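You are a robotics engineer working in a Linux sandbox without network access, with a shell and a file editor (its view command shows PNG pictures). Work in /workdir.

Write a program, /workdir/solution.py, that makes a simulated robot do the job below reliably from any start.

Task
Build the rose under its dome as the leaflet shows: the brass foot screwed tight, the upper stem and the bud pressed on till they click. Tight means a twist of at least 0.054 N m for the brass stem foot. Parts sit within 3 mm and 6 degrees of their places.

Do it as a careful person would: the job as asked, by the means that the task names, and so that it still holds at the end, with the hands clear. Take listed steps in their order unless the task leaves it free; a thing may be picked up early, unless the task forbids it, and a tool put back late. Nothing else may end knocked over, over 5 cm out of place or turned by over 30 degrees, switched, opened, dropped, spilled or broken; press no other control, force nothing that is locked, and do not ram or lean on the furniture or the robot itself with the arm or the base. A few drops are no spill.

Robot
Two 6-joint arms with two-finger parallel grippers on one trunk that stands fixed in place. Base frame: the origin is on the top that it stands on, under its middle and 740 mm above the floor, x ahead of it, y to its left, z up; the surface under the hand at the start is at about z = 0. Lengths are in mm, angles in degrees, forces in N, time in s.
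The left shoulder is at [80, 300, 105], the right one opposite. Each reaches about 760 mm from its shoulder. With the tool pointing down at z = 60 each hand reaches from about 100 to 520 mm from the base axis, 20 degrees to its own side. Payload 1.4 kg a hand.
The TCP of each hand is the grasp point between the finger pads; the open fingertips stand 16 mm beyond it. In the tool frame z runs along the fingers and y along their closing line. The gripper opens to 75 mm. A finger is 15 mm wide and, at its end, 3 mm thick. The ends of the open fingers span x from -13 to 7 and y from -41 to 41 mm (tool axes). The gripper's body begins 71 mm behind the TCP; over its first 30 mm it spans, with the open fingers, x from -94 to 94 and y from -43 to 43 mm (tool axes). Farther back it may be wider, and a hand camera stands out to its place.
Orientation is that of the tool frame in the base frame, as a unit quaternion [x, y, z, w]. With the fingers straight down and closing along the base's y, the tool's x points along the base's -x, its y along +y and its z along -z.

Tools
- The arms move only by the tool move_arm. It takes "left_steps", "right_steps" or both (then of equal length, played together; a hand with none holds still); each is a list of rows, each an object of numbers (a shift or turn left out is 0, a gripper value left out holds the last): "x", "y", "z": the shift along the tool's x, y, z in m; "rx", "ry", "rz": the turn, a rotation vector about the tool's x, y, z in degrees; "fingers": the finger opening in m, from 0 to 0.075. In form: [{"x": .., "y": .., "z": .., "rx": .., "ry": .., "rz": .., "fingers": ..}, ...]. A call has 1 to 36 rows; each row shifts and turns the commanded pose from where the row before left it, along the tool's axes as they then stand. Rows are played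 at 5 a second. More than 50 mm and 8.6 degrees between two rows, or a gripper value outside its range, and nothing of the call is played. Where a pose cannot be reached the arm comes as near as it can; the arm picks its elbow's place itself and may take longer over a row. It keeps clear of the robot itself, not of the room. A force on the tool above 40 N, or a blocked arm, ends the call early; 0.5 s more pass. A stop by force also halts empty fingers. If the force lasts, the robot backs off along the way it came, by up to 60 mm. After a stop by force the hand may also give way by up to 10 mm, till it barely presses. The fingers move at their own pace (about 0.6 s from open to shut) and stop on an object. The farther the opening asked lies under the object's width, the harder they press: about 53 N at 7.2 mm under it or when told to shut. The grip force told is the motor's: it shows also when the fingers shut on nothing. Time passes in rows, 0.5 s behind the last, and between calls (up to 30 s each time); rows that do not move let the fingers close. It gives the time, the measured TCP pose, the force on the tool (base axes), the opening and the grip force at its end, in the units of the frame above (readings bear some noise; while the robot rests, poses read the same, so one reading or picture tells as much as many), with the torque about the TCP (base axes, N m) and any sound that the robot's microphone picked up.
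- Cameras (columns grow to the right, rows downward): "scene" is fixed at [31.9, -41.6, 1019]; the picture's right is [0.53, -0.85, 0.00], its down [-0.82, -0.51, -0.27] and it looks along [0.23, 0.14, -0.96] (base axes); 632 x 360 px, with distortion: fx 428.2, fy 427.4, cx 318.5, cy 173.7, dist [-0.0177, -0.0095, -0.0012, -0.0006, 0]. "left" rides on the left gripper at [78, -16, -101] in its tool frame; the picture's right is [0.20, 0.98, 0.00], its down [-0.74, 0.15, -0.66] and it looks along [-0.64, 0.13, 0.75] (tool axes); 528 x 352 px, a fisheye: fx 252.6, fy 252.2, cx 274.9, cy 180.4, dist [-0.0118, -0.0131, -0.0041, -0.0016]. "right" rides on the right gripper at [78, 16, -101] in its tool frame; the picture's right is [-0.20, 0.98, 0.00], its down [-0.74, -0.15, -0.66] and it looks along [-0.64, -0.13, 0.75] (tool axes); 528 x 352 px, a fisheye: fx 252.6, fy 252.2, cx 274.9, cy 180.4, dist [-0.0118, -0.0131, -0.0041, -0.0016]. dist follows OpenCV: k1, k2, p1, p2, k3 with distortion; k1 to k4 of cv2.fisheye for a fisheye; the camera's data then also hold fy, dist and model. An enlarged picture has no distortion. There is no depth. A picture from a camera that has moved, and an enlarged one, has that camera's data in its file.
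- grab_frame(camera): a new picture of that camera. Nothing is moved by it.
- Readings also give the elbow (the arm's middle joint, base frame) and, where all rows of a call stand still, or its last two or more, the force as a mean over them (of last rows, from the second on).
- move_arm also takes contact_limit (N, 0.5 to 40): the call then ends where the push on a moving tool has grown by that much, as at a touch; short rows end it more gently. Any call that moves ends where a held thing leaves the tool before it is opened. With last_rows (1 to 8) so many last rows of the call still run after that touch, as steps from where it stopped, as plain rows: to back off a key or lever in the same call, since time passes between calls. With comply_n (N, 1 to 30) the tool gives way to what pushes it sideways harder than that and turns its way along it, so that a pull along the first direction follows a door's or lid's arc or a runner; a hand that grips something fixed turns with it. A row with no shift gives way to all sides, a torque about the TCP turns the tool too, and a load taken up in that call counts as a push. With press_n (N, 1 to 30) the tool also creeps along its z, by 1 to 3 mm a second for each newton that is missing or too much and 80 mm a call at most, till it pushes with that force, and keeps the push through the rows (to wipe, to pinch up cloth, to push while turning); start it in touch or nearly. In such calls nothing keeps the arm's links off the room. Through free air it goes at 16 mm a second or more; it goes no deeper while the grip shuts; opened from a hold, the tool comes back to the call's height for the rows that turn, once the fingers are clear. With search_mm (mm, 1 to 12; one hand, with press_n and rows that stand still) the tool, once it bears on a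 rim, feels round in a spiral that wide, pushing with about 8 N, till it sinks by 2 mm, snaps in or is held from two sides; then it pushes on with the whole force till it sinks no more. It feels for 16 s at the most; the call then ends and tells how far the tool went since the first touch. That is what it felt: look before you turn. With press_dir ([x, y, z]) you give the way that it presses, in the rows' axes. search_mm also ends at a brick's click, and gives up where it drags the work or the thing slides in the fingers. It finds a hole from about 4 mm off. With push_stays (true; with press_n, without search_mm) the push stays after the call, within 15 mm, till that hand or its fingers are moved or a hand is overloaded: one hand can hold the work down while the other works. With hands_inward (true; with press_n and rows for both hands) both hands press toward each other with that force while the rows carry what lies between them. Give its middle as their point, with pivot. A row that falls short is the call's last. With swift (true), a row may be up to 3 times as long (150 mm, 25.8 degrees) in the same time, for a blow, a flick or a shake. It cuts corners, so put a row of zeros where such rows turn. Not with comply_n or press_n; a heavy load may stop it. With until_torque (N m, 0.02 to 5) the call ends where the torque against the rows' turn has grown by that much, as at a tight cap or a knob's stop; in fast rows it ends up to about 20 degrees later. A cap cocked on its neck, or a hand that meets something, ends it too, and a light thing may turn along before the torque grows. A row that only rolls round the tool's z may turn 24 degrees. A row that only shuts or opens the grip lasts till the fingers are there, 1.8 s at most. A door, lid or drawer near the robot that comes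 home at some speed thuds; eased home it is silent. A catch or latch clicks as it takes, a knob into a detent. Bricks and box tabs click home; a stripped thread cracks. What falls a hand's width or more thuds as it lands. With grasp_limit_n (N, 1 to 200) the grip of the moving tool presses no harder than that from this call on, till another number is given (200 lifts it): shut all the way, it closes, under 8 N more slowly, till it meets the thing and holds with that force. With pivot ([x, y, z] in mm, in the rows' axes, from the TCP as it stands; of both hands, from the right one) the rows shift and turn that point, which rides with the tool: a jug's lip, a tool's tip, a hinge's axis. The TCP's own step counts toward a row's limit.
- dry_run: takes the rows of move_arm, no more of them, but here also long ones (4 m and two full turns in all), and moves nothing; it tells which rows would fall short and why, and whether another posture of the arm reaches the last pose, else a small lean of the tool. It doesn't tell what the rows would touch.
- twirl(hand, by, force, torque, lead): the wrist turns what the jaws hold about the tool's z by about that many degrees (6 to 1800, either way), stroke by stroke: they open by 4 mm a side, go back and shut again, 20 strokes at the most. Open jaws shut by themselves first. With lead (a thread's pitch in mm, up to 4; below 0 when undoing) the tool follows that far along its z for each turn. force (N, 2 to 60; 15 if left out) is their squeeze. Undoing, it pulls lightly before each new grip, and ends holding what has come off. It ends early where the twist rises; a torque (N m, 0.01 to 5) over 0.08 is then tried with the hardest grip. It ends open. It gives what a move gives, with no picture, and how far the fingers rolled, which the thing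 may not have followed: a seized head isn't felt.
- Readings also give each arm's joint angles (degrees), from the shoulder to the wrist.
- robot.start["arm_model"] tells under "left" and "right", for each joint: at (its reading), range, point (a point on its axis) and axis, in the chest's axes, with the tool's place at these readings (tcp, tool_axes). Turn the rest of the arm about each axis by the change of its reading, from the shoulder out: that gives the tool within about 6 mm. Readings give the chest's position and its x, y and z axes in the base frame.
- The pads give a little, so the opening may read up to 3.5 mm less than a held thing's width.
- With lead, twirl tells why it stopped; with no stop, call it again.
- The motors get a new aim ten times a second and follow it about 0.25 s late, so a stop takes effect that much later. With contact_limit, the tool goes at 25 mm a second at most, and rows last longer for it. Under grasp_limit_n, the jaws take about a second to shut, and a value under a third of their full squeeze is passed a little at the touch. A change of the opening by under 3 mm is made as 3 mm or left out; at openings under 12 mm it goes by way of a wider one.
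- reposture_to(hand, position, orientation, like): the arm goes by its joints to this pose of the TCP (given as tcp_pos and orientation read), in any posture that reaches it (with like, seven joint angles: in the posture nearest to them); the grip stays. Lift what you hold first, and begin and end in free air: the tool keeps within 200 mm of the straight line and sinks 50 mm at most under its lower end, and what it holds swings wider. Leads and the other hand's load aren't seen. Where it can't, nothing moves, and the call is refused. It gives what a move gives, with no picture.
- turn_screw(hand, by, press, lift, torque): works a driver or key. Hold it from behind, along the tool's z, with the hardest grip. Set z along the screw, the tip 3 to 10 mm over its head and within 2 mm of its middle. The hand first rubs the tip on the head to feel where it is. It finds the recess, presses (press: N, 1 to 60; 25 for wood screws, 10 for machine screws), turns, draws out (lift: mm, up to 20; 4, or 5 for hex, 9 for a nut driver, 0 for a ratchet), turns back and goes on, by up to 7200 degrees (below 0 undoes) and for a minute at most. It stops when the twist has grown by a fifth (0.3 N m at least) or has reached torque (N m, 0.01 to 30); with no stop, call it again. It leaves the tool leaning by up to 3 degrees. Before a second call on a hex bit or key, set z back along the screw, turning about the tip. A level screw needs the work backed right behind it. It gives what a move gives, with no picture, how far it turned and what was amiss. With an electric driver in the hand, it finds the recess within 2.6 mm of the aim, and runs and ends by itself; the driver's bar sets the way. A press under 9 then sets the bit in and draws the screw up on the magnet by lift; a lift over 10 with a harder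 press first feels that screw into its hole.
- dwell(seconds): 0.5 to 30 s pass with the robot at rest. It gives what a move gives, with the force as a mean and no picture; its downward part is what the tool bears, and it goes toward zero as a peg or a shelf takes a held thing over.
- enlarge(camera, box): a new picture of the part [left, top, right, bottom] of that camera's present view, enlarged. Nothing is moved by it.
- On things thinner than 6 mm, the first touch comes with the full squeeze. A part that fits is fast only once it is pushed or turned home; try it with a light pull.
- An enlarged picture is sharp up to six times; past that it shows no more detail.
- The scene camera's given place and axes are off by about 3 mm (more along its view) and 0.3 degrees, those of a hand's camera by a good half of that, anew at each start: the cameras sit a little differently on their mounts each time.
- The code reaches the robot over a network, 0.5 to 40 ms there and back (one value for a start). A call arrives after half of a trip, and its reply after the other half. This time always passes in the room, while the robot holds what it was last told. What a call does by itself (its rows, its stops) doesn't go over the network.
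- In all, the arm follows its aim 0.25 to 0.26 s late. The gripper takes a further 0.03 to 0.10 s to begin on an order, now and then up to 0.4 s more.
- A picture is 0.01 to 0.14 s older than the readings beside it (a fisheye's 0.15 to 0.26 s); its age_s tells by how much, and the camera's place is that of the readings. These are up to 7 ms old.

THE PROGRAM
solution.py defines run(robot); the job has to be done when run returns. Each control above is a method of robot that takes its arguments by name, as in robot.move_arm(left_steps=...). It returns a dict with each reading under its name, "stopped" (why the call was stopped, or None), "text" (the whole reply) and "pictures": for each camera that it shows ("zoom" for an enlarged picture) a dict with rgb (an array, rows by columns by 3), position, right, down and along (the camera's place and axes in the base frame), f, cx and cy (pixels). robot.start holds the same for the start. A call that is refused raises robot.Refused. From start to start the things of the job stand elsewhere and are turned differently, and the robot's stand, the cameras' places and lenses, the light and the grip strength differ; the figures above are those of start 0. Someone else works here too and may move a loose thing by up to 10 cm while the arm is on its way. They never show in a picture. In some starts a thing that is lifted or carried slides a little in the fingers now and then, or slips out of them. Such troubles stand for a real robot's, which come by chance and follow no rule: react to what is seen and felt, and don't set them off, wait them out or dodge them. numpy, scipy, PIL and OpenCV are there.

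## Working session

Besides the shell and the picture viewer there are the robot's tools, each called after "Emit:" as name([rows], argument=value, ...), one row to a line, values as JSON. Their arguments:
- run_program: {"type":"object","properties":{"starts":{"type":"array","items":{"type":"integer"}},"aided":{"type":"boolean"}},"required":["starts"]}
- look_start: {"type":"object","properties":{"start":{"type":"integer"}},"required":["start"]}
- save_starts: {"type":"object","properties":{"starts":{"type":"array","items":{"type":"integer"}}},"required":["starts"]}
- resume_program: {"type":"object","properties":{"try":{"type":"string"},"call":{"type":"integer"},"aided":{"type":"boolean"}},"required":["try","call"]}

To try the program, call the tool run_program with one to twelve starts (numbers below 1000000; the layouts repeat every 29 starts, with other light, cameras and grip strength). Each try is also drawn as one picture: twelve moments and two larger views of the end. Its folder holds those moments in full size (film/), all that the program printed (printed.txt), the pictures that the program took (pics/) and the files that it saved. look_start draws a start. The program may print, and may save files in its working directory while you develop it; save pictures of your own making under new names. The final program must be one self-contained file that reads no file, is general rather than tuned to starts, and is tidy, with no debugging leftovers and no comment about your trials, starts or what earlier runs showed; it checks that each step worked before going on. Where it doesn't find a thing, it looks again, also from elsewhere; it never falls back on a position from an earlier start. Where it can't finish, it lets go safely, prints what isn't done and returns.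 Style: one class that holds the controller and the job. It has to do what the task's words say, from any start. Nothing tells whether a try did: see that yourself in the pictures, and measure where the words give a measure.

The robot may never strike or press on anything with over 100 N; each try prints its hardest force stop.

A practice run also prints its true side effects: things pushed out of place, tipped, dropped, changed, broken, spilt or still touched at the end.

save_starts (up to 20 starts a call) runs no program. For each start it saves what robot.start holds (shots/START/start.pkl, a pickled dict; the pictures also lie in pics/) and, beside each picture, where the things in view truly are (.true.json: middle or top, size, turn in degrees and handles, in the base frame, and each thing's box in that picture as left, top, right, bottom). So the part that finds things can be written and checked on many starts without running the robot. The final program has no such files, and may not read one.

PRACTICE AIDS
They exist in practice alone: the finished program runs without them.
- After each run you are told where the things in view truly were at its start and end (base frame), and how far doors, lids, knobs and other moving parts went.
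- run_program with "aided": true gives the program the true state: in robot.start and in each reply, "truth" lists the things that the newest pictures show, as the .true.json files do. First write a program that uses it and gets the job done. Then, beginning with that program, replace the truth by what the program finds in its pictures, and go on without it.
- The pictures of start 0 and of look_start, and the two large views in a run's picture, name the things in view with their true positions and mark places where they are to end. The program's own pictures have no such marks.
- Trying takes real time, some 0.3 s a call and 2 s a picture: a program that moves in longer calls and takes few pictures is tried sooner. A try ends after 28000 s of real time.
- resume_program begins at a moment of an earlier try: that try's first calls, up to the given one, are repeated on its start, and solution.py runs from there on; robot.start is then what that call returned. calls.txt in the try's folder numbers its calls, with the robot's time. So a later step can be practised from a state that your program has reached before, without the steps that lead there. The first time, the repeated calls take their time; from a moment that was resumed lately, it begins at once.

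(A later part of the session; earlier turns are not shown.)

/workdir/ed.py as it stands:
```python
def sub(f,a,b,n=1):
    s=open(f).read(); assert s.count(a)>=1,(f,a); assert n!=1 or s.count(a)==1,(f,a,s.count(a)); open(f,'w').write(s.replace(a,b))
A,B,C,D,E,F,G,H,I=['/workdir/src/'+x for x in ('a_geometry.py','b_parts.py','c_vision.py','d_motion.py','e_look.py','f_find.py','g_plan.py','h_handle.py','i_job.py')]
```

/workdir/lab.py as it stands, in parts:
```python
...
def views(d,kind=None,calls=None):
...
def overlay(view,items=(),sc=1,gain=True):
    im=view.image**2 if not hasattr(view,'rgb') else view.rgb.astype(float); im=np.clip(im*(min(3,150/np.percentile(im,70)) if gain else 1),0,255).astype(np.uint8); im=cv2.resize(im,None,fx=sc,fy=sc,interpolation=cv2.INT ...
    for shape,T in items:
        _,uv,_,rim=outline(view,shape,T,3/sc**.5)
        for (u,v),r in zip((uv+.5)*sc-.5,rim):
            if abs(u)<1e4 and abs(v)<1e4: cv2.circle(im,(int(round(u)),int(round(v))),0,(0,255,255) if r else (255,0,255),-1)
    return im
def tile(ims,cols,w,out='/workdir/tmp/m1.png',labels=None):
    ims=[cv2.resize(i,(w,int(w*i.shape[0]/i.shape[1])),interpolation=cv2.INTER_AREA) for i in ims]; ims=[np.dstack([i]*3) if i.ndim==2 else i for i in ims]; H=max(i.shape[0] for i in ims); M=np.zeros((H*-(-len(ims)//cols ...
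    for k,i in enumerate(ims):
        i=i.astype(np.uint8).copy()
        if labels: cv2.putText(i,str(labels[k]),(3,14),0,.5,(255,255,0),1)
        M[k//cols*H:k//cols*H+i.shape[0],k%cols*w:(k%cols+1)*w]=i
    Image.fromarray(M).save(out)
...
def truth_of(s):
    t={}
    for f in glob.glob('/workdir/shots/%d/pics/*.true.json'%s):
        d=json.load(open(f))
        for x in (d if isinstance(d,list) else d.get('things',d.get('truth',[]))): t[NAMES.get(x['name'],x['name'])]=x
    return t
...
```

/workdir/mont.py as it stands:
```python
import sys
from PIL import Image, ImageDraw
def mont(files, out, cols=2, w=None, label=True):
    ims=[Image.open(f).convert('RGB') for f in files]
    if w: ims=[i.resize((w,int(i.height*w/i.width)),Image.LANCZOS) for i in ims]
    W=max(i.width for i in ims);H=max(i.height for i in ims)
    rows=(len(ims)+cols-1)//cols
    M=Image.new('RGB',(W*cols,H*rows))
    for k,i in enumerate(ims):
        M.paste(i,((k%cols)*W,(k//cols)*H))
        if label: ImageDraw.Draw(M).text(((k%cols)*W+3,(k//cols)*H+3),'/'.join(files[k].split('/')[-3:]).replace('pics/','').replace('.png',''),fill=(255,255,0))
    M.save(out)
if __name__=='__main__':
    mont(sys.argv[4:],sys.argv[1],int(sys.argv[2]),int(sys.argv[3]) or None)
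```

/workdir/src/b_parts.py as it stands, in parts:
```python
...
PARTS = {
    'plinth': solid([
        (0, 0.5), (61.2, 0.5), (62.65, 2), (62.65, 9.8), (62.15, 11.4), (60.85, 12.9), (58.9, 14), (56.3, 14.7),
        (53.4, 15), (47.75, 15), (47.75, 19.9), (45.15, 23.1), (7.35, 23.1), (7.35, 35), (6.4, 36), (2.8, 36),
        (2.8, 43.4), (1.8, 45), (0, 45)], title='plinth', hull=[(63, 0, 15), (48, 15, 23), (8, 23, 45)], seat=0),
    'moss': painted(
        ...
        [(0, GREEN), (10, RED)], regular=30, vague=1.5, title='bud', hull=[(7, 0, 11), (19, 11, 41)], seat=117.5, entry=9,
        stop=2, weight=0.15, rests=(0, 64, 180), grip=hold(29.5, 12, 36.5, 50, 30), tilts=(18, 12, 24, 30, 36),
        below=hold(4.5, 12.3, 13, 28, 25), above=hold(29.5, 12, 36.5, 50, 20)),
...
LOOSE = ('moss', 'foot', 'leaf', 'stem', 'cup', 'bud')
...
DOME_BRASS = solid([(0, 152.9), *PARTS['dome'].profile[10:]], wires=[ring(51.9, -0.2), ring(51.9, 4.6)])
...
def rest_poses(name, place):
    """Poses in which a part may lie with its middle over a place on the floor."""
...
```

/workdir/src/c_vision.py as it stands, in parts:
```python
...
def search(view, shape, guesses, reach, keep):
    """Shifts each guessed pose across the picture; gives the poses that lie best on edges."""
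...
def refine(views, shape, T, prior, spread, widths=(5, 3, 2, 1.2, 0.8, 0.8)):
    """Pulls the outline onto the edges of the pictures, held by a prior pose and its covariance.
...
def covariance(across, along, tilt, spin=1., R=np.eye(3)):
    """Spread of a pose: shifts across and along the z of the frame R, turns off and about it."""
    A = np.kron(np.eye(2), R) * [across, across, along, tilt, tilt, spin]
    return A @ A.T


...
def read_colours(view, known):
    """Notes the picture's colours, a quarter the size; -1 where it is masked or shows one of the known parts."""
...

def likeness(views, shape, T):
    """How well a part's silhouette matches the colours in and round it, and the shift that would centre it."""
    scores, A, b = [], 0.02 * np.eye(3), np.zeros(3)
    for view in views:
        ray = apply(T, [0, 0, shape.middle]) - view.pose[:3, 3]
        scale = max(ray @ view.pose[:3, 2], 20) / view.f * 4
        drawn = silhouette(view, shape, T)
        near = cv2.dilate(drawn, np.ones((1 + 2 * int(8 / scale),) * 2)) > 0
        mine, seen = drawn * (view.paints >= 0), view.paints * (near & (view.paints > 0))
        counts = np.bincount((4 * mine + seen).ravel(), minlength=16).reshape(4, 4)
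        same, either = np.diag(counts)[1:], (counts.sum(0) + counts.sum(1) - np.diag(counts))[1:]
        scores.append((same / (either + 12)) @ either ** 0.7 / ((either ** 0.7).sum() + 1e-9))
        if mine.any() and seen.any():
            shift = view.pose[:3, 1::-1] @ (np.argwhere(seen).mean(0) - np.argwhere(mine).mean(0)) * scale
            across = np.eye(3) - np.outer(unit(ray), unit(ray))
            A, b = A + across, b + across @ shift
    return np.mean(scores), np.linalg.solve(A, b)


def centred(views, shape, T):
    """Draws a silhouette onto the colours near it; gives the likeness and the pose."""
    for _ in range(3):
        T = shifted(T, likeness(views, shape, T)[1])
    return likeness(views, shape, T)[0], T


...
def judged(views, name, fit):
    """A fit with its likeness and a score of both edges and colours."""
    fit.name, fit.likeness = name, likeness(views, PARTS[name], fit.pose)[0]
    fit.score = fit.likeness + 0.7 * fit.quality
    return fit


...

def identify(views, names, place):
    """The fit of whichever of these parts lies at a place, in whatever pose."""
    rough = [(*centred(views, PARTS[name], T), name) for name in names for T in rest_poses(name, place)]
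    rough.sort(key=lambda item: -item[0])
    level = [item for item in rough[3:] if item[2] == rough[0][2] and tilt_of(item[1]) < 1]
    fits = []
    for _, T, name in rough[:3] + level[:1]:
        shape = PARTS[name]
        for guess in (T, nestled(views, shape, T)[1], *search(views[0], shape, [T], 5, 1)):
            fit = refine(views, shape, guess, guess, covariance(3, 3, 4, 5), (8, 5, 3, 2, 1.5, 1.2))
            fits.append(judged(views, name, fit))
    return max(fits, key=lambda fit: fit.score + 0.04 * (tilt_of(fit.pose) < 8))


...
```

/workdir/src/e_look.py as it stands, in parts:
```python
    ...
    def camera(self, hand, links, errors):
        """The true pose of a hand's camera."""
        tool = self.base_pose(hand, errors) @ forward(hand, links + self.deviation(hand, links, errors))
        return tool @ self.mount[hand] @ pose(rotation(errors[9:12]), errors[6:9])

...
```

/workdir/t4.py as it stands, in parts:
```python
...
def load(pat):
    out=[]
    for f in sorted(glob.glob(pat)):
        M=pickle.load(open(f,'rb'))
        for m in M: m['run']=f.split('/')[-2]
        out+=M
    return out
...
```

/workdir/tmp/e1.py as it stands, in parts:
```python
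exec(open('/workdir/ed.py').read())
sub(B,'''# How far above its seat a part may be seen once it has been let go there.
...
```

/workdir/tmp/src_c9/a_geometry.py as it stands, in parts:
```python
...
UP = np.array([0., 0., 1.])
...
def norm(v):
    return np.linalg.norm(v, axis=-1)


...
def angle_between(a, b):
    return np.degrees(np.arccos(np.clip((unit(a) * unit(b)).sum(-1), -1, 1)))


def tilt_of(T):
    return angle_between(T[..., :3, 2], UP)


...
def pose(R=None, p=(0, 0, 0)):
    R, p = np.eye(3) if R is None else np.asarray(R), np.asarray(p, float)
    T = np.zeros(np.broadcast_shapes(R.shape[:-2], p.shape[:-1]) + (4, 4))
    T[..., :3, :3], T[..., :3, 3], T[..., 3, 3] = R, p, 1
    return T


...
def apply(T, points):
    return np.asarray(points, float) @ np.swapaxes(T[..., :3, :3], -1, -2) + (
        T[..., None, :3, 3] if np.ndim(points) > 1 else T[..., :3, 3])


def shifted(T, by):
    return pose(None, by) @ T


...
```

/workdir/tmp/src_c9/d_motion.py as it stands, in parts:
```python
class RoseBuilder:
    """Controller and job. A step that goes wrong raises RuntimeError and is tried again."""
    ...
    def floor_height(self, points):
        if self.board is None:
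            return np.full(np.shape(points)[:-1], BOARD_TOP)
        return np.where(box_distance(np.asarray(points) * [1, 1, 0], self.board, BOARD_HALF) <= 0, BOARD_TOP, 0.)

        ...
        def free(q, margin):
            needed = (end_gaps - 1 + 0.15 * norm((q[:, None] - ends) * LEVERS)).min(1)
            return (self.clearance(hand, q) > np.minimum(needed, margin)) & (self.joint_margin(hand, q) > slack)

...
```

```bash
cd /workdir && python - <<'E'
import glob,re,collections,numpy as np
d=collections.defaultdict(list)
for f in glob.glob('runs/04[45]_start*/dev.log'):
    for l in open(f):
        m=re.search(r'seated (\w+) \[(.*)\] (\S+)',l)
        if m: x=[float(a) for a in m[2].split()]; d[m[1]].append((round(np.hypot(x[0],x[1]),1),x[2],float(m[3])))
for k,v in d.items(): v=np.array(v); print(k,len(v),'lat',v[:,0].max(),'z',np.sort(v[:,1]).round(1),'tilt',v[:,2].max())
E
X='down|press|base|watch|TEXT' W=170 bash lg.sh 045_start34 815 860 | head -40; cat lg.sh
```

```text
moss 10 lat 1.1 z [-2.2 -1.6 -1.3 -1.2 -1.1 -1.1 -1.  -0.9 -0.7 -0.4] tilt 1.18
foot 10 lat 0.7 z [2.6 3.1 3.3 3.4 3.5 3.6 3.8 3.9 3.9 4.2] tilt 0.79
leaf 10 lat 1.4 z [-0.4 -0.1  0.3  0.4  1.1  1.2  1.3  1.3  1.4  1.9] tilt 2.02
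cup 10 lat 0.8 z [-1.1 -0.   0.2  0.2  0.3  0.4  0.4  0.6  0.6  1.2] tilt 3.21
dome 11 lat 4.6 z [-5.5 -0.6 -0.6  0.   0.4  0.8  0.9  1.   1.1  1.1  1.3] tilt 2.36
819  1734 measure cup right q 0.55 like 0.86 shown 1.00 [295.31 -66.52 119.67] tilt 1.59 shift [-0.58  0.17 -2.33] turn 1.62
819  1734 seated cup [-0.58  0.17  0.61] 1.62
819  1734 checkpoint bud 819
825  1744 lift bud left tilt -75 score 22.40 direct True
828  1751 measure bud left q 0.49 like 0.92 shown 1.00 [347.85 202.98  18.12] tilt 45.95 shift [ 0.44  4.96 -5.94] turn 18.42
830  1755 measure bud left q 0.45 like 0.82 shown 0.96 [347.22 205.75  17.77] tilt 45.55 shift [-0.63  2.77 -0.35] turn 2.05
836  1769 gripped bud left 0.00 miss [-0.43 -0.3  -0.66]
837  1771 TROUBLE the fingers missed the bud
840  1779 lift bud left tilt -75 score 21.60 direct True
844  1783 measure bud left NONE [347.22 205.75  17.77]
844  1783 TROUBLE the bud is not where it was
845  1783 blob [304. 280.] 0.57
850  1794 inspect bud left q 0.75 like 0.83 shown 1.00 [302.7  282.21  41.52] tilt 179.43 shift [-1.3   2.21 29.52] turn 179.43
850  1794 inspect bud left q 0.75 like 0.83 shown 1.00 [302.7  282.21  41.52] tilt 179.43 shift [-1.3   2.21 29.52] turn 179.43
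850  1794 lift bud left tilt -155 score 28.21 direct True
854  1806 measure bud left q 0.71 like 0.92 shown 1.00 [303.51 281.37  40.84] tilt 179.29 shift [ 0.81 -0.84 -0.68] turn 0.31
856  1809 measure bud left q 0.70 like 0.89 shown 1.00 [304.49 281.62  40.78] tilt 179.84 shift [ 0.98  0.25 -0.06] turn 0.56
860  1818 gripped bud left 12.90 miss [ 0.1  -1.    0.05]
#!/bin/bash
# lg.sh run [from to] : main events
f=$(ls -d /workdir/runs/$1)/dev.log
if [ -z "$2" ]; then grep -E "checkpoint|TROUBLE|STOP|lift|parking|meeting|screwing|seated|lowered|heard|tight True|END|gripped (moss|leaf|stem|cup|bud|dome)" $f | cut -c1-${W:-130}
else awk -v a=$2 -v b=$3 '$1>=a && $1<=b' $f | grep -v -E "${X:-watch}" | cut -c1-${W:-170}; fi
```

```bash
cd /workdir && cat > tmp/t1.py <<'E'
import pickle,glob,sys
run,name,a,b=sys.argv[1],sys.argv[2],int(sys.argv[3]),int(sys.argv[4]); last=None
for f in sorted(glob.glob('/workdir/runs/%s/view*.pk'%run)):
    c=int(f[-7:-3])
    if a<=c<=b:
        t=(pickle.load(open(f,'rb'))['truth'] or {}).get(name)
        s=t and (t['centre'],t['yaw'],t['tilt'])
        if s!=last: print(c,s)
        last=s
E
python tmp/t1.py 045_start34 bud 0 850; echo; python tmp/t1.py 045_start37 bud 0 812; grep -E "(inspect|measure) bud" runs/045_start34/dev.log | head -5 | cut -c1-150;  X='down|press|base|watch|TEXT' W=150 bash lg.sh 045_start37 780 812 | head -20; python mont.py tmp/m1.png 3 600 $(ls runs/045_start34/v08{28,30,44}_*.jpg) $(ls runs/045_start37/v0{78,79,80}*measure*.jpg | tail -3)
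```

```text
10 ([350.0, 223.0, 29.0], -33.0, 0)
842 ([303.0, 281.0, 20.0], 49.0, 180)

10 ([408.0, 156.0, 29.0], -83.0, 0)
791 ([408.0, 156.0, 29.0], -85.0, 0)
803 ([346.0, 131.0, 29.0], -48.0, 180)
137   342 inspect bud left q 0.61 like 0.82 shown 0.93 [347.4  198.01  24.06] tilt 64.20 shift [-12.6  -21.99   3.06] turn 64.20
137   342 inspect bud left q 0.61 like 0.82 shown 0.93 [347.4  198.01  24.06] tilt 64.20 shift [-12.6  -21.99   3.06] turn 64.20
828  1751 measure bud left q 0.49 like 0.92 shown 1.00 [347.85 202.98  18.12] tilt 45.95 shift [ 0.44  4.96 -5.94] turn 18.42
830  1755 measure bud left q 0.45 like 0.82 shown 0.96 [347.22 205.75  17.77] tilt 45.55 shift [-0.63  2.77 -0.35] turn 2.05
844  1783 measure bud left NONE [347.22 205.75  17.77]
786  1697 lift bud left tilt -75 score 16.95 direct True
789  1706 measure bud left q 0.38 like 0.79 shown 1.00 [430.63 155.05  24.11] tilt 60.00 shift [-0.38  0.44 -0.25] turn 2.08
791  1709 measure bud left q 0.58 like 0.76 shown 0.92 [428.69 153.58  23.13] tilt 58.28 shift [-1.94 -1.46 -0.99] turn 3.59
796  1721 gripped bud left 0.00 miss [-0.57  0.29 -0.02]
797  1722 TROUBLE the fingers missed the bud
800  1731 lift bud left tilt -75 score 9.39 direct True
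803  1735 measure bud left NONE [428.69 153.58  23.13]
803  1735 TROUBLE the bud is not where it was
804  1735 blob [350. 128.] 0.57
```

View /workdir/tmp/m1.png

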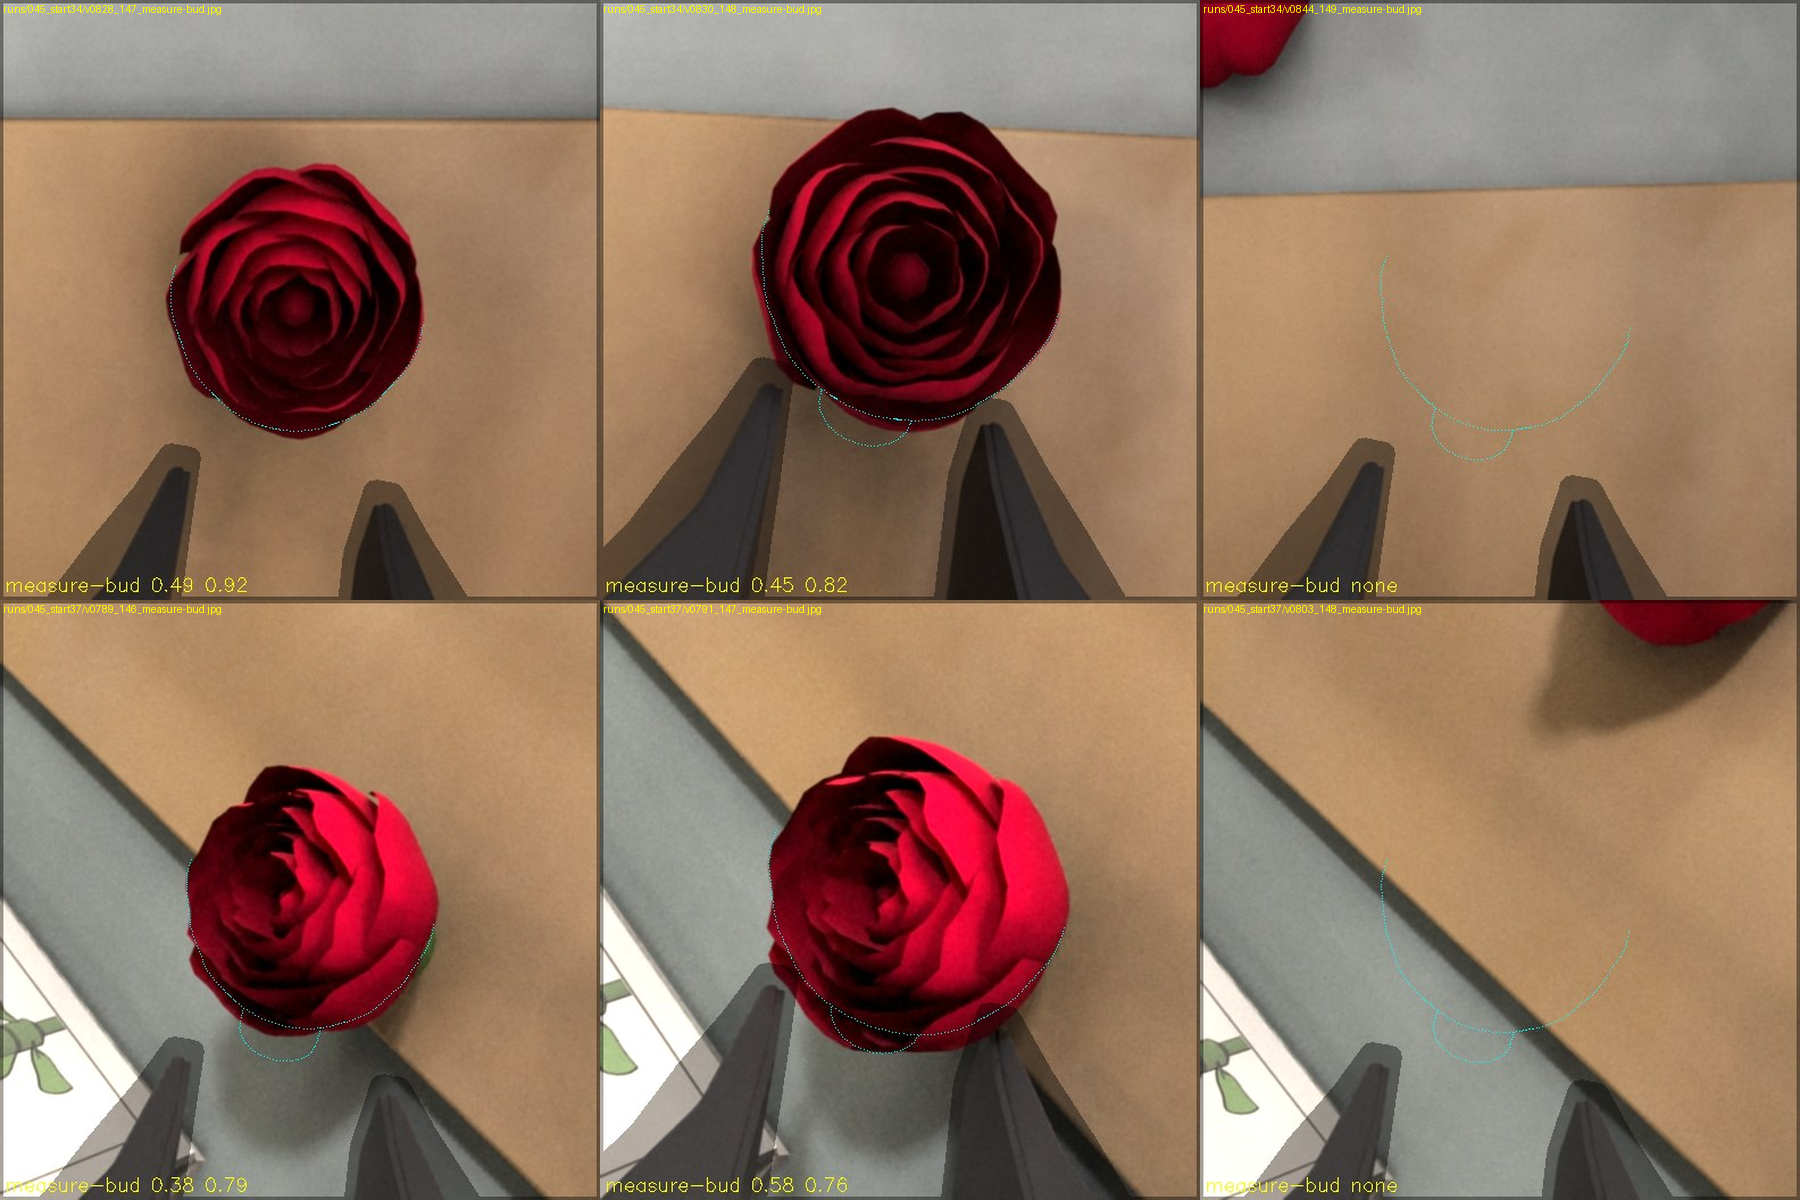

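```bash
cd /workdir && python mont.py tmp/m1.png 4 450 $(ls runs/045_start34/v*inspect-bud*.jpg | head -2) $(ls runs/045_start37/v*inspect-bud*.jpg | head -2) $(ls runs/045_start32/v*inspect-bud*.jpg | head -2) $(ls runs/045_start39/v*inspect-bud*.jpg | head -2); ls tmp/*.py | tr '\n' ' '; grep -l "identify" tmp/*.py *.py
```

```text
tmp/a.py tmp/b.py tmp/cal.py tmp/d0.py tmp/d1.py tmp/d2.py tmp/d3.py tmp/d4.py tmp/d5.py tmp/d6.py tmp/d7.py tmp/d8.py tmp/d9.py tmp/dome.py tmp/e1.py tmp/fingfit.py tmp/lay.py tmp/plans.py tmp/r1.py tmp/r2.py tmp/t1.py tmp/t2.py tmp/t3.py solution.py
```

View /workdir/tmp/m1.png

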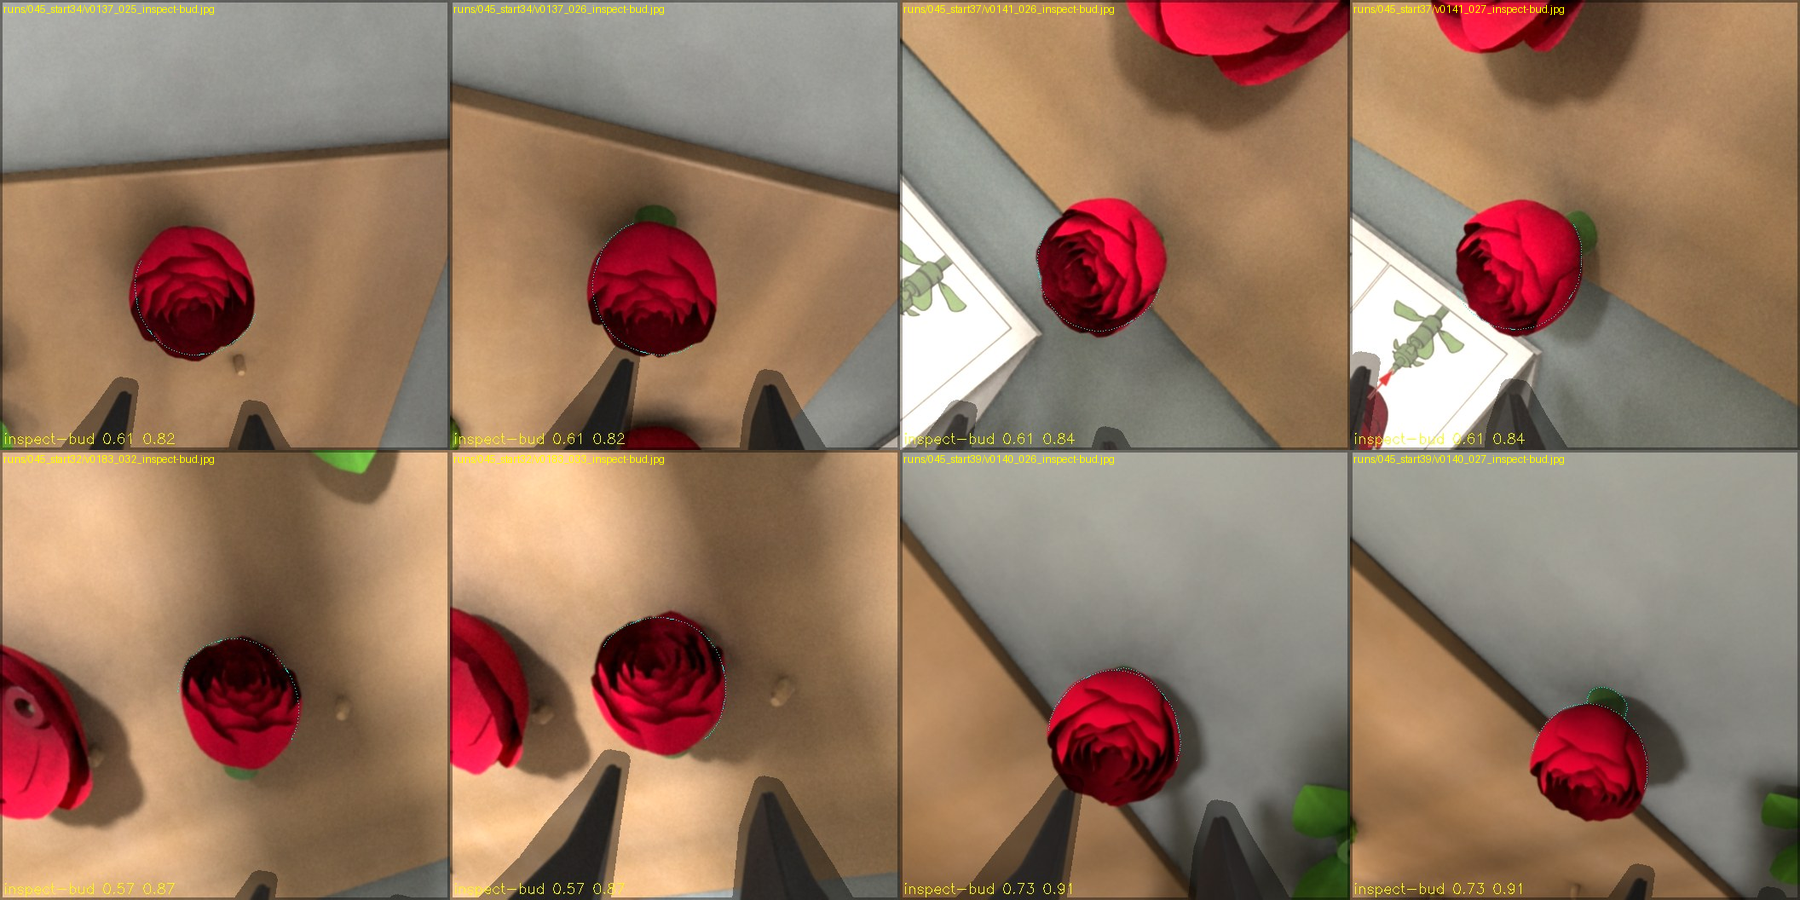

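```bash
cd /workdir
cat > tmp/i0.py <<'E'
exec(open('/workdir/lab.py').read())
out=[]
for d in sorted(glob.glob('/workdir/runs/04[0345]_start*')):
    s=int(d.split('start')[1]); lines=[l.split() for l in open(d+'/dev.log') if ' inspect ' in l or ' blob ' in l]
    zs=sorted(int(f[-7:-3]) for f in glob.glob(d+'/view*.pk')); todo=[]; place=None; seen=set()
    for l in lines:
        if l[2]=='blob': place=np.array([float(x) for x in ' '.join(l[3:]).split('[')[1].split(']')[0].split()]); continue
        c=int(l[0])
        if c in seen: continue
        seen.add(c); n=sum(int(m[0])==c and m[2]=='inspect' for m in lines); todo.append((c,[z for z in zs if z<=c][-n:],place,l[3]))
    vs={v.call:v for v in views(d,'zoom',[z for t in todo for z in t[1]])}
    for c,calls,place,name in todo:
        pair=[vs[z] for z in calls if z in vs]
        if not pair: continue
        truth=pair[-1].truth or (truth_of(s%29) if c<260 else None)
        if not truth: continue
        near=min((n for n in LOOSE if n in truth),key=lambda n:norm(np.array(truth[n]['centre'][:2])-place))
        for v in pair: v.image=None; v.free=v.free.astype(np.uint8); v.truth=None
        out.append(SimpleNamespace(run=os.path.basename(d),call=c,views=pair,place=place,said=name,name=near,truth=truth[near],off=norm(np.array(truth[near]['centre'][:2])-place)))
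pickle.dump(out,open('/workdir/tmp/insp.pk','wb')); print(len(out),[(o.run,o.call,o.said,o.name,round(o.off)) for o in out if o.said!=o.name or o.off>30])
E
python tmp/i0.py 2>&1 | tail -3 | cut -c1-900
cat > tmp/i1.py <<'E'
exec(open('/workdir/lab.py').read())
from multiprocessing import Pool
import time
SET=[o for o in pickle.load(open('/workdir/tmp/insp.pk','rb')) if o.off<45]
def prep(o):
    for v in o.views:
        v.image=cv2.GaussianBlur(np.sqrt(v.rgb.astype(np.float32)),(0,0),.8); v.free=v.free.astype(np.float32); v.edges=None
        read_colours(v,{n:T for n,T in v.things.items() if n in v.built})
    b=RoseBuilder.__new__(RoseBuilder); b.board=o.views[0].board; b.things=o.views[0].things; b.built=o.views[0].built; b.held={'left':None,'right':None}
    return b
def line(o,b,f):
    sh=PARTS[f.name]; P=apply(f.pose,sh.patches.reshape(-1,3)); mid=(P.max(0)+P.min(0))/2; t=o.truth
    el=[90-angle_between(v.pose[:3,3]-mid,UP) for v in o.views]; ap=angle_between(o.views[0].pose[:3,3]-mid,o.views[-1].pose[:3,3]-mid)
    bad=f.name!=o.name or abs(tilt_of(f.pose)-t['tilt'])>12 or norm(mid-t['centre'])>7
    return bad,'%s %4d %-4s true tilt %3d | %-4s tilt %3.0f err %4.1f float %4.1f q %.2f like %.2f el %s apart %.0f'%(o.run,o.call,o.name,t['tilt'],f.name,tilt_of(f.pose),norm(mid-t['centre']),(P[:,2]-b.floor_height(P)).min(),f.quality,f.likeness,np.round(el),ap)
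E
cat > tmp/i2.py <<'E'
exec(open('/workdir/tmp/i1.py').read())
def one(k):
    o=SET[k]; b=prep(o); t=time.time()
    f=identify(o.views,[n for n in LOOSE if n not in b.built],np.r_[o.place,b.floor_height([*o.place,0])])
    return (*line(o,b,f),k,time.time()-t)
if __name__=='__main__':
    with Pool(2) as p: res=p.map(one,range(len(SET)))
    print(len(res),'bad',sum(r[0] for r in res),'t',np.mean([r[3] for r in res]))
    for r in res:
        if r[0] or SET[r[2]].name=='bud': print('BAD' if r[0] else '   ',r[2],r[1])
E
time OMP_NUM_THREADS=1 python tmp/i2.py 2>&1 | tail -40 | cut -c1-170
```

```text
95 [('045_start32', 142, 'foot', 'bud', 99), ('045_start32', 992, 'bud', 'leaf', 20)]
94 bad 20 t 1.4005209435807897
    3 040_start38  134 bud  true tilt   0 | bud  tilt   1 err  2.7 float -0.5 q 0.71 like 0.92 el [56. 42.] apart 17
BAD 8 043_start29  133 leaf true tilt   0 | leaf tilt   1 err  8.2 float  0.3 q 0.68 like 0.86 el [69. 44.] apart 39
    9 043_start29  139 bud  true tilt   0 | bud  tilt   1 err  5.3 float  4.5 q 0.55 like 0.53 el [27. 36.] apart 29
BAD 11 043_start29  162 foot true tilt  99 | cup  tilt  46 err 91.5 float  5.4 q 0.34 like 0.65 el [32. 61.] apart 81
BAD 14 043_start33  127 leaf true tilt   0 | leaf tilt   2 err  9.7 float -0.4 q 0.60 like 0.92 el [65. 44.] apart 22
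BAD 15 043_start33  132 bud  true tilt   0 | bud  tilt  59 err  7.8 float  6.7 q 0.56 like 0.84 el [53. 34.] apart 21
BAD 20 043_start36  134 bud  true tilt   0 | bud  tilt  63 err  7.2 float  5.7 q 0.58 like 0.82 el [58. 43.] apart 16
BAD 26 043_start41  128 leaf true tilt   0 | leaf tilt   0 err 14.3 float  0.1 q 0.72 like 0.95 el [58. 47.] apart 19
    27 043_start41  132 bud  true tilt 180 | bud  tilt 178 err  2.5 float  0.6 q 0.81 like 0.87 el [55. 43.] apart 13
BAD 32 044_start31  136 leaf true tilt   0 | leaf tilt   2 err 10.9 float  2.7 q 0.66 like 0.90 el [60. 44.] apart 22
    33 044_start31  140 bud  true tilt   0 | bud  tilt   1 err  2.9 float  2.2 q 0.71 like 0.91 el [63. 40.] apart 24
    39 044_start35  169 bud  true tilt   0 | bud  tilt   1 err  4.6 float -3.6 q 0.64 like 0.88 el [54. 41.] apart 21
    45 044_start42  138 bud  true tilt   0 | bud  tilt   5 err  4.7 float -3.7 q 0.56 like 0.85 el [59. 44.] apart 19
BAD 50 045_start30  135 leaf true tilt   0 | leaf tilt   1 err 11.7 float  0.2 q 0.54 like 0.87 el [74. 46.] apart 53
BAD 51 045_start30  140 bud  true tilt   0 | bud  tilt   7 err  7.2 float -5.2 q 0.60 like 0.83 el [59. 44.] apart 17
BAD 56 045_start32  137 leaf true tilt   0 | leaf tilt   1 err 11.8 float  0.8 q 0.64 like 0.92 el [70. 42.] apart 50
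BAD 59 045_start32  183 bud  true tilt  71 | bud  tilt  12 err  8.0 float -8.5 q 0.57 like 0.87 el [61. 46.] apart 16
BAD 60 045_start32  970 bud  true tilt 180 | bud  tilt 179 err  8.5 float -7.1 q 0.63 like 0.45 el [32. 46.] apart 72
BAD 61 045_start32  992 leaf true tilt   0 | bud  tilt  65 err 63.8 float -3.3 q 0.37 like 0.00 el [40. 44.] apart 93
BAD 64 045_start34  132 leaf true tilt   0 | leaf tilt   0 err  9.9 float  1.6 q 0.72 like 0.92 el [58. 40.] apart 21
BAD 65 045_start34  137 bud  true tilt   0 | bud  tilt  64 err  9.4 float  8.4 q 0.61 like 0.82 el [54. 40.] apart 15
    68 045_start34  850 bud  true tilt 180 | bud  tilt 179 err  1.5 float  0.4 q 0.75 like 0.83 el [78. 34.] apart 48
BAD 71 045_start37  137 leaf true tilt   5 | leaf tilt   4 err 13.1 float  1.6 q 0.69 like 0.92 el [65. 46.] apart 20
BAD 72 045_start37  141 bud  true tilt   0 | bud  tilt  59 err  9.9 float 10.2 q 0.61 like 0.84 el [54. 37.] apart 22
    75 045_start37  813 bud  true tilt 180 | bud  tilt 179 err  2.1 float -0.2 q 0.83 like 0.50 el [32. 38.] apart 108
BAD 78 045_start39  135 leaf true tilt   0 | leaf tilt   1 err  9.3 float  1.1 q 0.67 like 0.93 el [77. 46.] apart 31
    79 045_start39  140 bud  true tilt   0 | bud  tilt   1 err  1.5 float -0.3 q 0.73 like 0.91 el [55. 38.] apart 18
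    85 045_start40  130 bud  true tilt   0 | bud  tilt   0 err  3.6 float  2.3 q 0.65 like 0.87 el [61. 43.] apart 22
BAD 90 045_start43  132 leaf true tilt   0 | leaf tilt   0 err 11.2 float  0.2 q 0.51 like 0.85 el [58. 46.] apart 15
BAD 91 045_start43  137 bud  true tilt   0 | bud  tilt  65 err  7.5 float  2.4 q 0.59 like 0.82 el [57. 38.] apart 23
real	1m7.738s
user	2m9.173s
sys	0m1.746s
```

```bash
cd /workdir && cat > tmp/e2.py <<'E'
exec(open('/workdir/ed.py').read())
sub(C,'''def likeness(views, shape, T):
    """How well a part's silhouette matches the colours in and round it, and the shift that would centre it."""
    scores, A, b = [], 0.02 * np.eye(3), np.zeros(3)''','''def likeness(views, shape, T, level=0.):
    """How well a part's silhouette matches the colours in and round it, and the shift that would centre it.

    The greater level is, the less that shift goes up or down."""
    scores, A, b = [], np.diag([0.02, 0.02, 0.02 + level]), np.zeros(3)''')
sub(C,'''def centred(views, shape, T):
    """Draws a silhouette onto the colours near it; gives the likeness and the pose."""
    for _ in range(3):
        T = shifted(T, likeness(views, shape, T)[1])
    return likeness(views, shape, T)[0], T
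''','''def hovering(shape, T, floor):
    """How far a part's lowest point is above the floor, which gives its height for any points."""
    points = apply(T, shape.patches.reshape(-1, 3))
    return (points[:, 2] - floor(points)).min()


def centred(views, shape, T, floor=None):
    """Draws a silhouette onto the colours near it, along the floor if that is given; gives likeness and pose."""
    for step in range(4 if floor else 3):
        if floor and step == 2:
            T = shifted(T, -hovering(shape, T, floor) * UP)
        T = shifted(T, likeness(views, shape, T, 1.5 if floor else 0)[1])
    return likeness(views, shape, T)[0], T
''')
sub(C,'''def identify(views, names, place):
    """The fit of whichever of these parts lies at a place, in whatever pose."""
    rough = [(*centred(views, PARTS[name], T), name) for name in names for T in rest_poses(name, place)]''','''def identify(views, names, place, floor):
    """The fit of whichever of these parts lies at a place, in whatever pose, and its lead over any other pose."""
    rough = [(*centred(views, PARTS[name], T, floor), name) for name in names for T in rest_poses(name, place)]''')
sub(C,'''            fit = refine(views, shape, guess, guess, covariance(3, 3, 4, 5), (8, 5, 3, 2, 1.5, 1.2))
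            fits.append(judged(views, name, fit))
    return max(fits, key=lambda fit: fit.score + 0.04 * (tilt_of(fit.pose) < 8))
''','''            fit = judged(views, name, refine(views, shape, guess, guess, covariance(3, 2, 4, 5), (8, 5, 3, 2, 1.5, 1.2)))
            fit.score += 0.04 * (tilt_of(fit.pose) < 8) - 0.012 * np.clip(abs(hovering(shape, fit.pose, floor)), 2, 9)
            fits.append(fit)
    best = max(fits, key=lambda fit: fit.score)
    rivals = [fit.score for fit in fits if angle_between(fit.pose[:3, 2], best.pose[:3, 2]) > 25]
    return best, best.score - max(rivals, default=0)
''')
sub(B,"rests=(0, 64, 180)","rests=(0, 70, 180)")
E
python tmp/e2.py; sed -i 's/norm(mid-t\[.centre.\])>7/norm(mid-t["centre"])>(16 if o.name=="leaf" else 7)/' tmp/i1.py
cat > tmp/i2.py <<'E'
exec(open('/workdir/tmp/i1.py').read())
def one(k):
    o=SET[k]; b=prep(o); t=time.time()
    f,lead=identify(o.views,[n for n in LOOSE if n not in b.built],np.r_[o.place,b.floor_height([*o.place,0])],b.floor_height)
    bad,s=line(o,b,f)
    return bad,s+' lead %.2f'%lead,k,time.time()-t,lead
if __name__=='__main__':
    with Pool(2) as p: res=p.map(one,[k for k in range(len(SET)) if len(sys.argv)<2 or SET[k].name in sys.argv])
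    print(len(res),'bad',sum(r[0] for r in res),'t',np.mean([r[3] for r in res]))
    for r in res:
        if r[0] or SET[r[2]].name=='bud' or r[4]<.1: print('BAD' if r[0] else '   ',r[2],r[1])
E
time OMP_NUM_THREADS=1 python tmp/i2.py 2>&1 | tail -40 | cut -c1-170
```

```text
94 bad 5 t 1.5622264603351026
    1 040_start38  126 moss true tilt   0 | moss tilt   1 err  1.8 float  0.5 q 0.48 like 0.89 el [61. 45.] apart 16 lead 0.04
    3 040_start38  134 bud  true tilt   0 | bud  tilt   1 err  2.7 float -0.5 q 0.71 like 0.92 el [56. 42.] apart 17 lead 0.22
    7 043_start29  124 moss true tilt   0 | moss tilt   0 err  2.0 float -0.7 q 0.65 like 0.45 el [67. 60.] apart 46 lead 0.10
    9 043_start29  139 bud  true tilt   0 | bud  tilt   3 err  4.7 float  2.1 q 0.55 like 0.53 el [27. 36.] apart 29 lead 0.04
BAD 11 043_start29  162 foot true tilt  99 | cup  tilt  30 err 79.4 float  3.7 q 0.64 like 0.66 el [33. 58.] apart 82 lead 0.23
    12 043_start33  116 moss true tilt   0 | moss tilt   1 err  1.1 float -1.2 q 0.57 like 0.92 el [60. 45.] apart 17 lead 0.09
    15 043_start33  132 bud  true tilt   0 | bud  tilt   8 err  4.8 float -1.9 q 0.55 like 0.80 el [54. 36.] apart 21 lead 0.07
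    19 043_start36  129 moss true tilt   0 | moss tilt   1 err  3.9 float -2.0 q 0.56 like 0.83 el [37. 40.] apart 100 lead 0.07
BAD 20 043_start36  134 bud  true tilt   0 | bud  tilt  63 err  6.8 float  4.0 q 0.58 like 0.80 el [58. 43.] apart 16 lead 0.02
    25 043_start41  124 moss true tilt   0 | moss tilt   2 err  1.6 float -2.3 q 0.60 like 0.83 el [36. 40.] apart 101 lead 0.09
    27 043_start41  132 bud  true tilt 180 | bud  tilt 179 err  2.4 float  0.6 q 0.81 like 0.87 el [55. 43.] apart 13 lead 0.31
    31 044_start31  132 moss true tilt   0 | moss tilt   1 err  2.7 float -1.0 q 0.52 like 0.91 el [59. 45.] apart 21 lead 0.07
    33 044_start31  140 bud  true tilt   0 | bud  tilt   1 err  3.8 float -1.4 q 0.63 like 0.88 el [62. 40.] apart 24 lead 0.22
    37 044_start35  159 moss true tilt   0 | moss tilt   1 err  0.7 float -0.4 q 0.58 like 0.94 el [56. 42.] apart 20 lead 0.07
    39 044_start35  169 bud  true tilt   0 | bud  tilt   1 err  1.2 float  0.1 q 0.68 like 0.90 el [54. 41.] apart 21 lead 0.18
    43 044_start42  130 moss true tilt   0 | moss tilt   1 err  2.8 float -1.8 q 0.58 like 0.93 el [58. 44.] apart 16 lead 0.09
    45 044_start42  138 bud  true tilt   0 | bud  tilt   5 err  4.5 float -3.5 q 0.56 like 0.84 el [59. 44.] apart 19 lead 0.11
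    48 045_start30  125 moss true tilt   0 | moss tilt   1 err  1.2 float -1.0 q 0.54 like 0.94 el [58. 45.] apart 19 lead 0.08
BAD 51 045_start30  140 bud  true tilt   0 | bud  tilt  60 err  8.8 float  2.7 q 0.60 like 0.85 el [57. 42.] apart 17 lead 0.06
    55 045_start32  132 moss true tilt   0 | moss tilt   1 err  2.3 float -1.3 q 0.56 like 0.91 el [60. 41.] apart 20 lead 0.09
    59 045_start32  183 bud  true tilt  71 | bud  tilt  60 err  6.7 float -0.7 q 0.60 like 0.89 el [59. 44.] apart 17 lead 0.12
BAD 60 045_start32  970 bud  true tilt 180 | bud  tilt 179 err  8.5 float -7.2 q 0.63 like 0.45 el [32. 46.] apart 72 lead 0.18
BAD 61 045_start32  992 leaf true tilt   0 | bud  tilt  69 err 60.4 float  0.2 q 0.37 like 0.00 el [40. 44.] apart 94 lead 0.06
    65 045_start34  137 bud  true tilt   0 | bud  tilt   5 err  3.4 float  1.1 q 0.53 like 0.84 el [56. 42.] apart 15 lead 0.03
    68 045_start34  850 bud  true tilt 180 | bud  tilt 179 err  1.5 float  0.4 q 0.75 like 0.83 el [78. 34.] apart 48 lead 0.37
    72 045_start37  141 bud  true tilt   0 | bud  tilt   4 err  3.9 float -1.5 q 0.60 like 0.88 el [56. 39.] apart 21 lead 0.18
    75 045_start37  813 bud  true tilt 180 | bud  tilt 179 err  1.9 float -0.5 q 0.83 like 0.50 el [32. 38.] apart 108 lead 0.28
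    77 045_start39  131 moss true tilt   0 | moss tilt   0 err  1.6 float -1.1 q 0.59 like 0.78 el [31. 46.] apart 102 lead 0.09
    79 045_start39  140 bud  true tilt   0 | bud  tilt   1 err  1.5 float -0.3 q 0.73 like 0.91 el [55. 38.] apart 18 lead 0.13
    83 045_start40  122 moss true tilt   0 | moss tilt   1 err  2.6 float  0.3 q 0.52 like 0.92 el [59. 41.] apart 36 lead 0.07
    85 045_start40  130 bud  true tilt   0 | bud  tilt   0 err  3.5 float  2.2 q 0.65 like 0.87 el [61. 43.] apart 22 lead 0.18
    89 045_start43  128 moss true tilt   0 | moss tilt   1 err  2.8 float -1.4 q 0.59 like 0.69 el [31. 41.] apart 107 lead 0.08
    91 045_start43  137 bud  true tilt   0 | bud  tilt   7 err  3.7 float -1.7 q 0.49 like 0.83 el [58. 39.] apart 23 lead 0.02
real	1m15.246s
user	2m24.425s
sys	0m1.787s
```

```bash
cd /workdir && cat > tmp/i3.py <<'E'
exec(open('/workdir/tmp/i1.py').read())
ims=[];labs=[]
for k in map(int,sys.argv[1:]):
    o=SET[k]; b=prep(o); f,lead=identify(o.views,[n for n in LOOSE if n not in b.built],np.r_[o.place,b.floor_height([*o.place,0])],b.floor_height)
    for v in o.views:
        im=overlay(v,[(PARTS[f.name],f.pose)]); p=np.array([[0,0,0],[0,255,0],[255,0,0],[255,200,0],[60,60,60]],np.uint8)[v.paints]
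        im[:p.shape[0],:p.shape[1]]=p; ims.append(im); labs.append('               %d %s %.2f'%(k,f.name,likeness([v],PARTS[f.name],f.pose)[0]))
tile(ims,4,450,labels=labs)
E
python tmp/i3.py 20 51 11 7 60 75 2>&1 | tail
```

```text
(no output)
```

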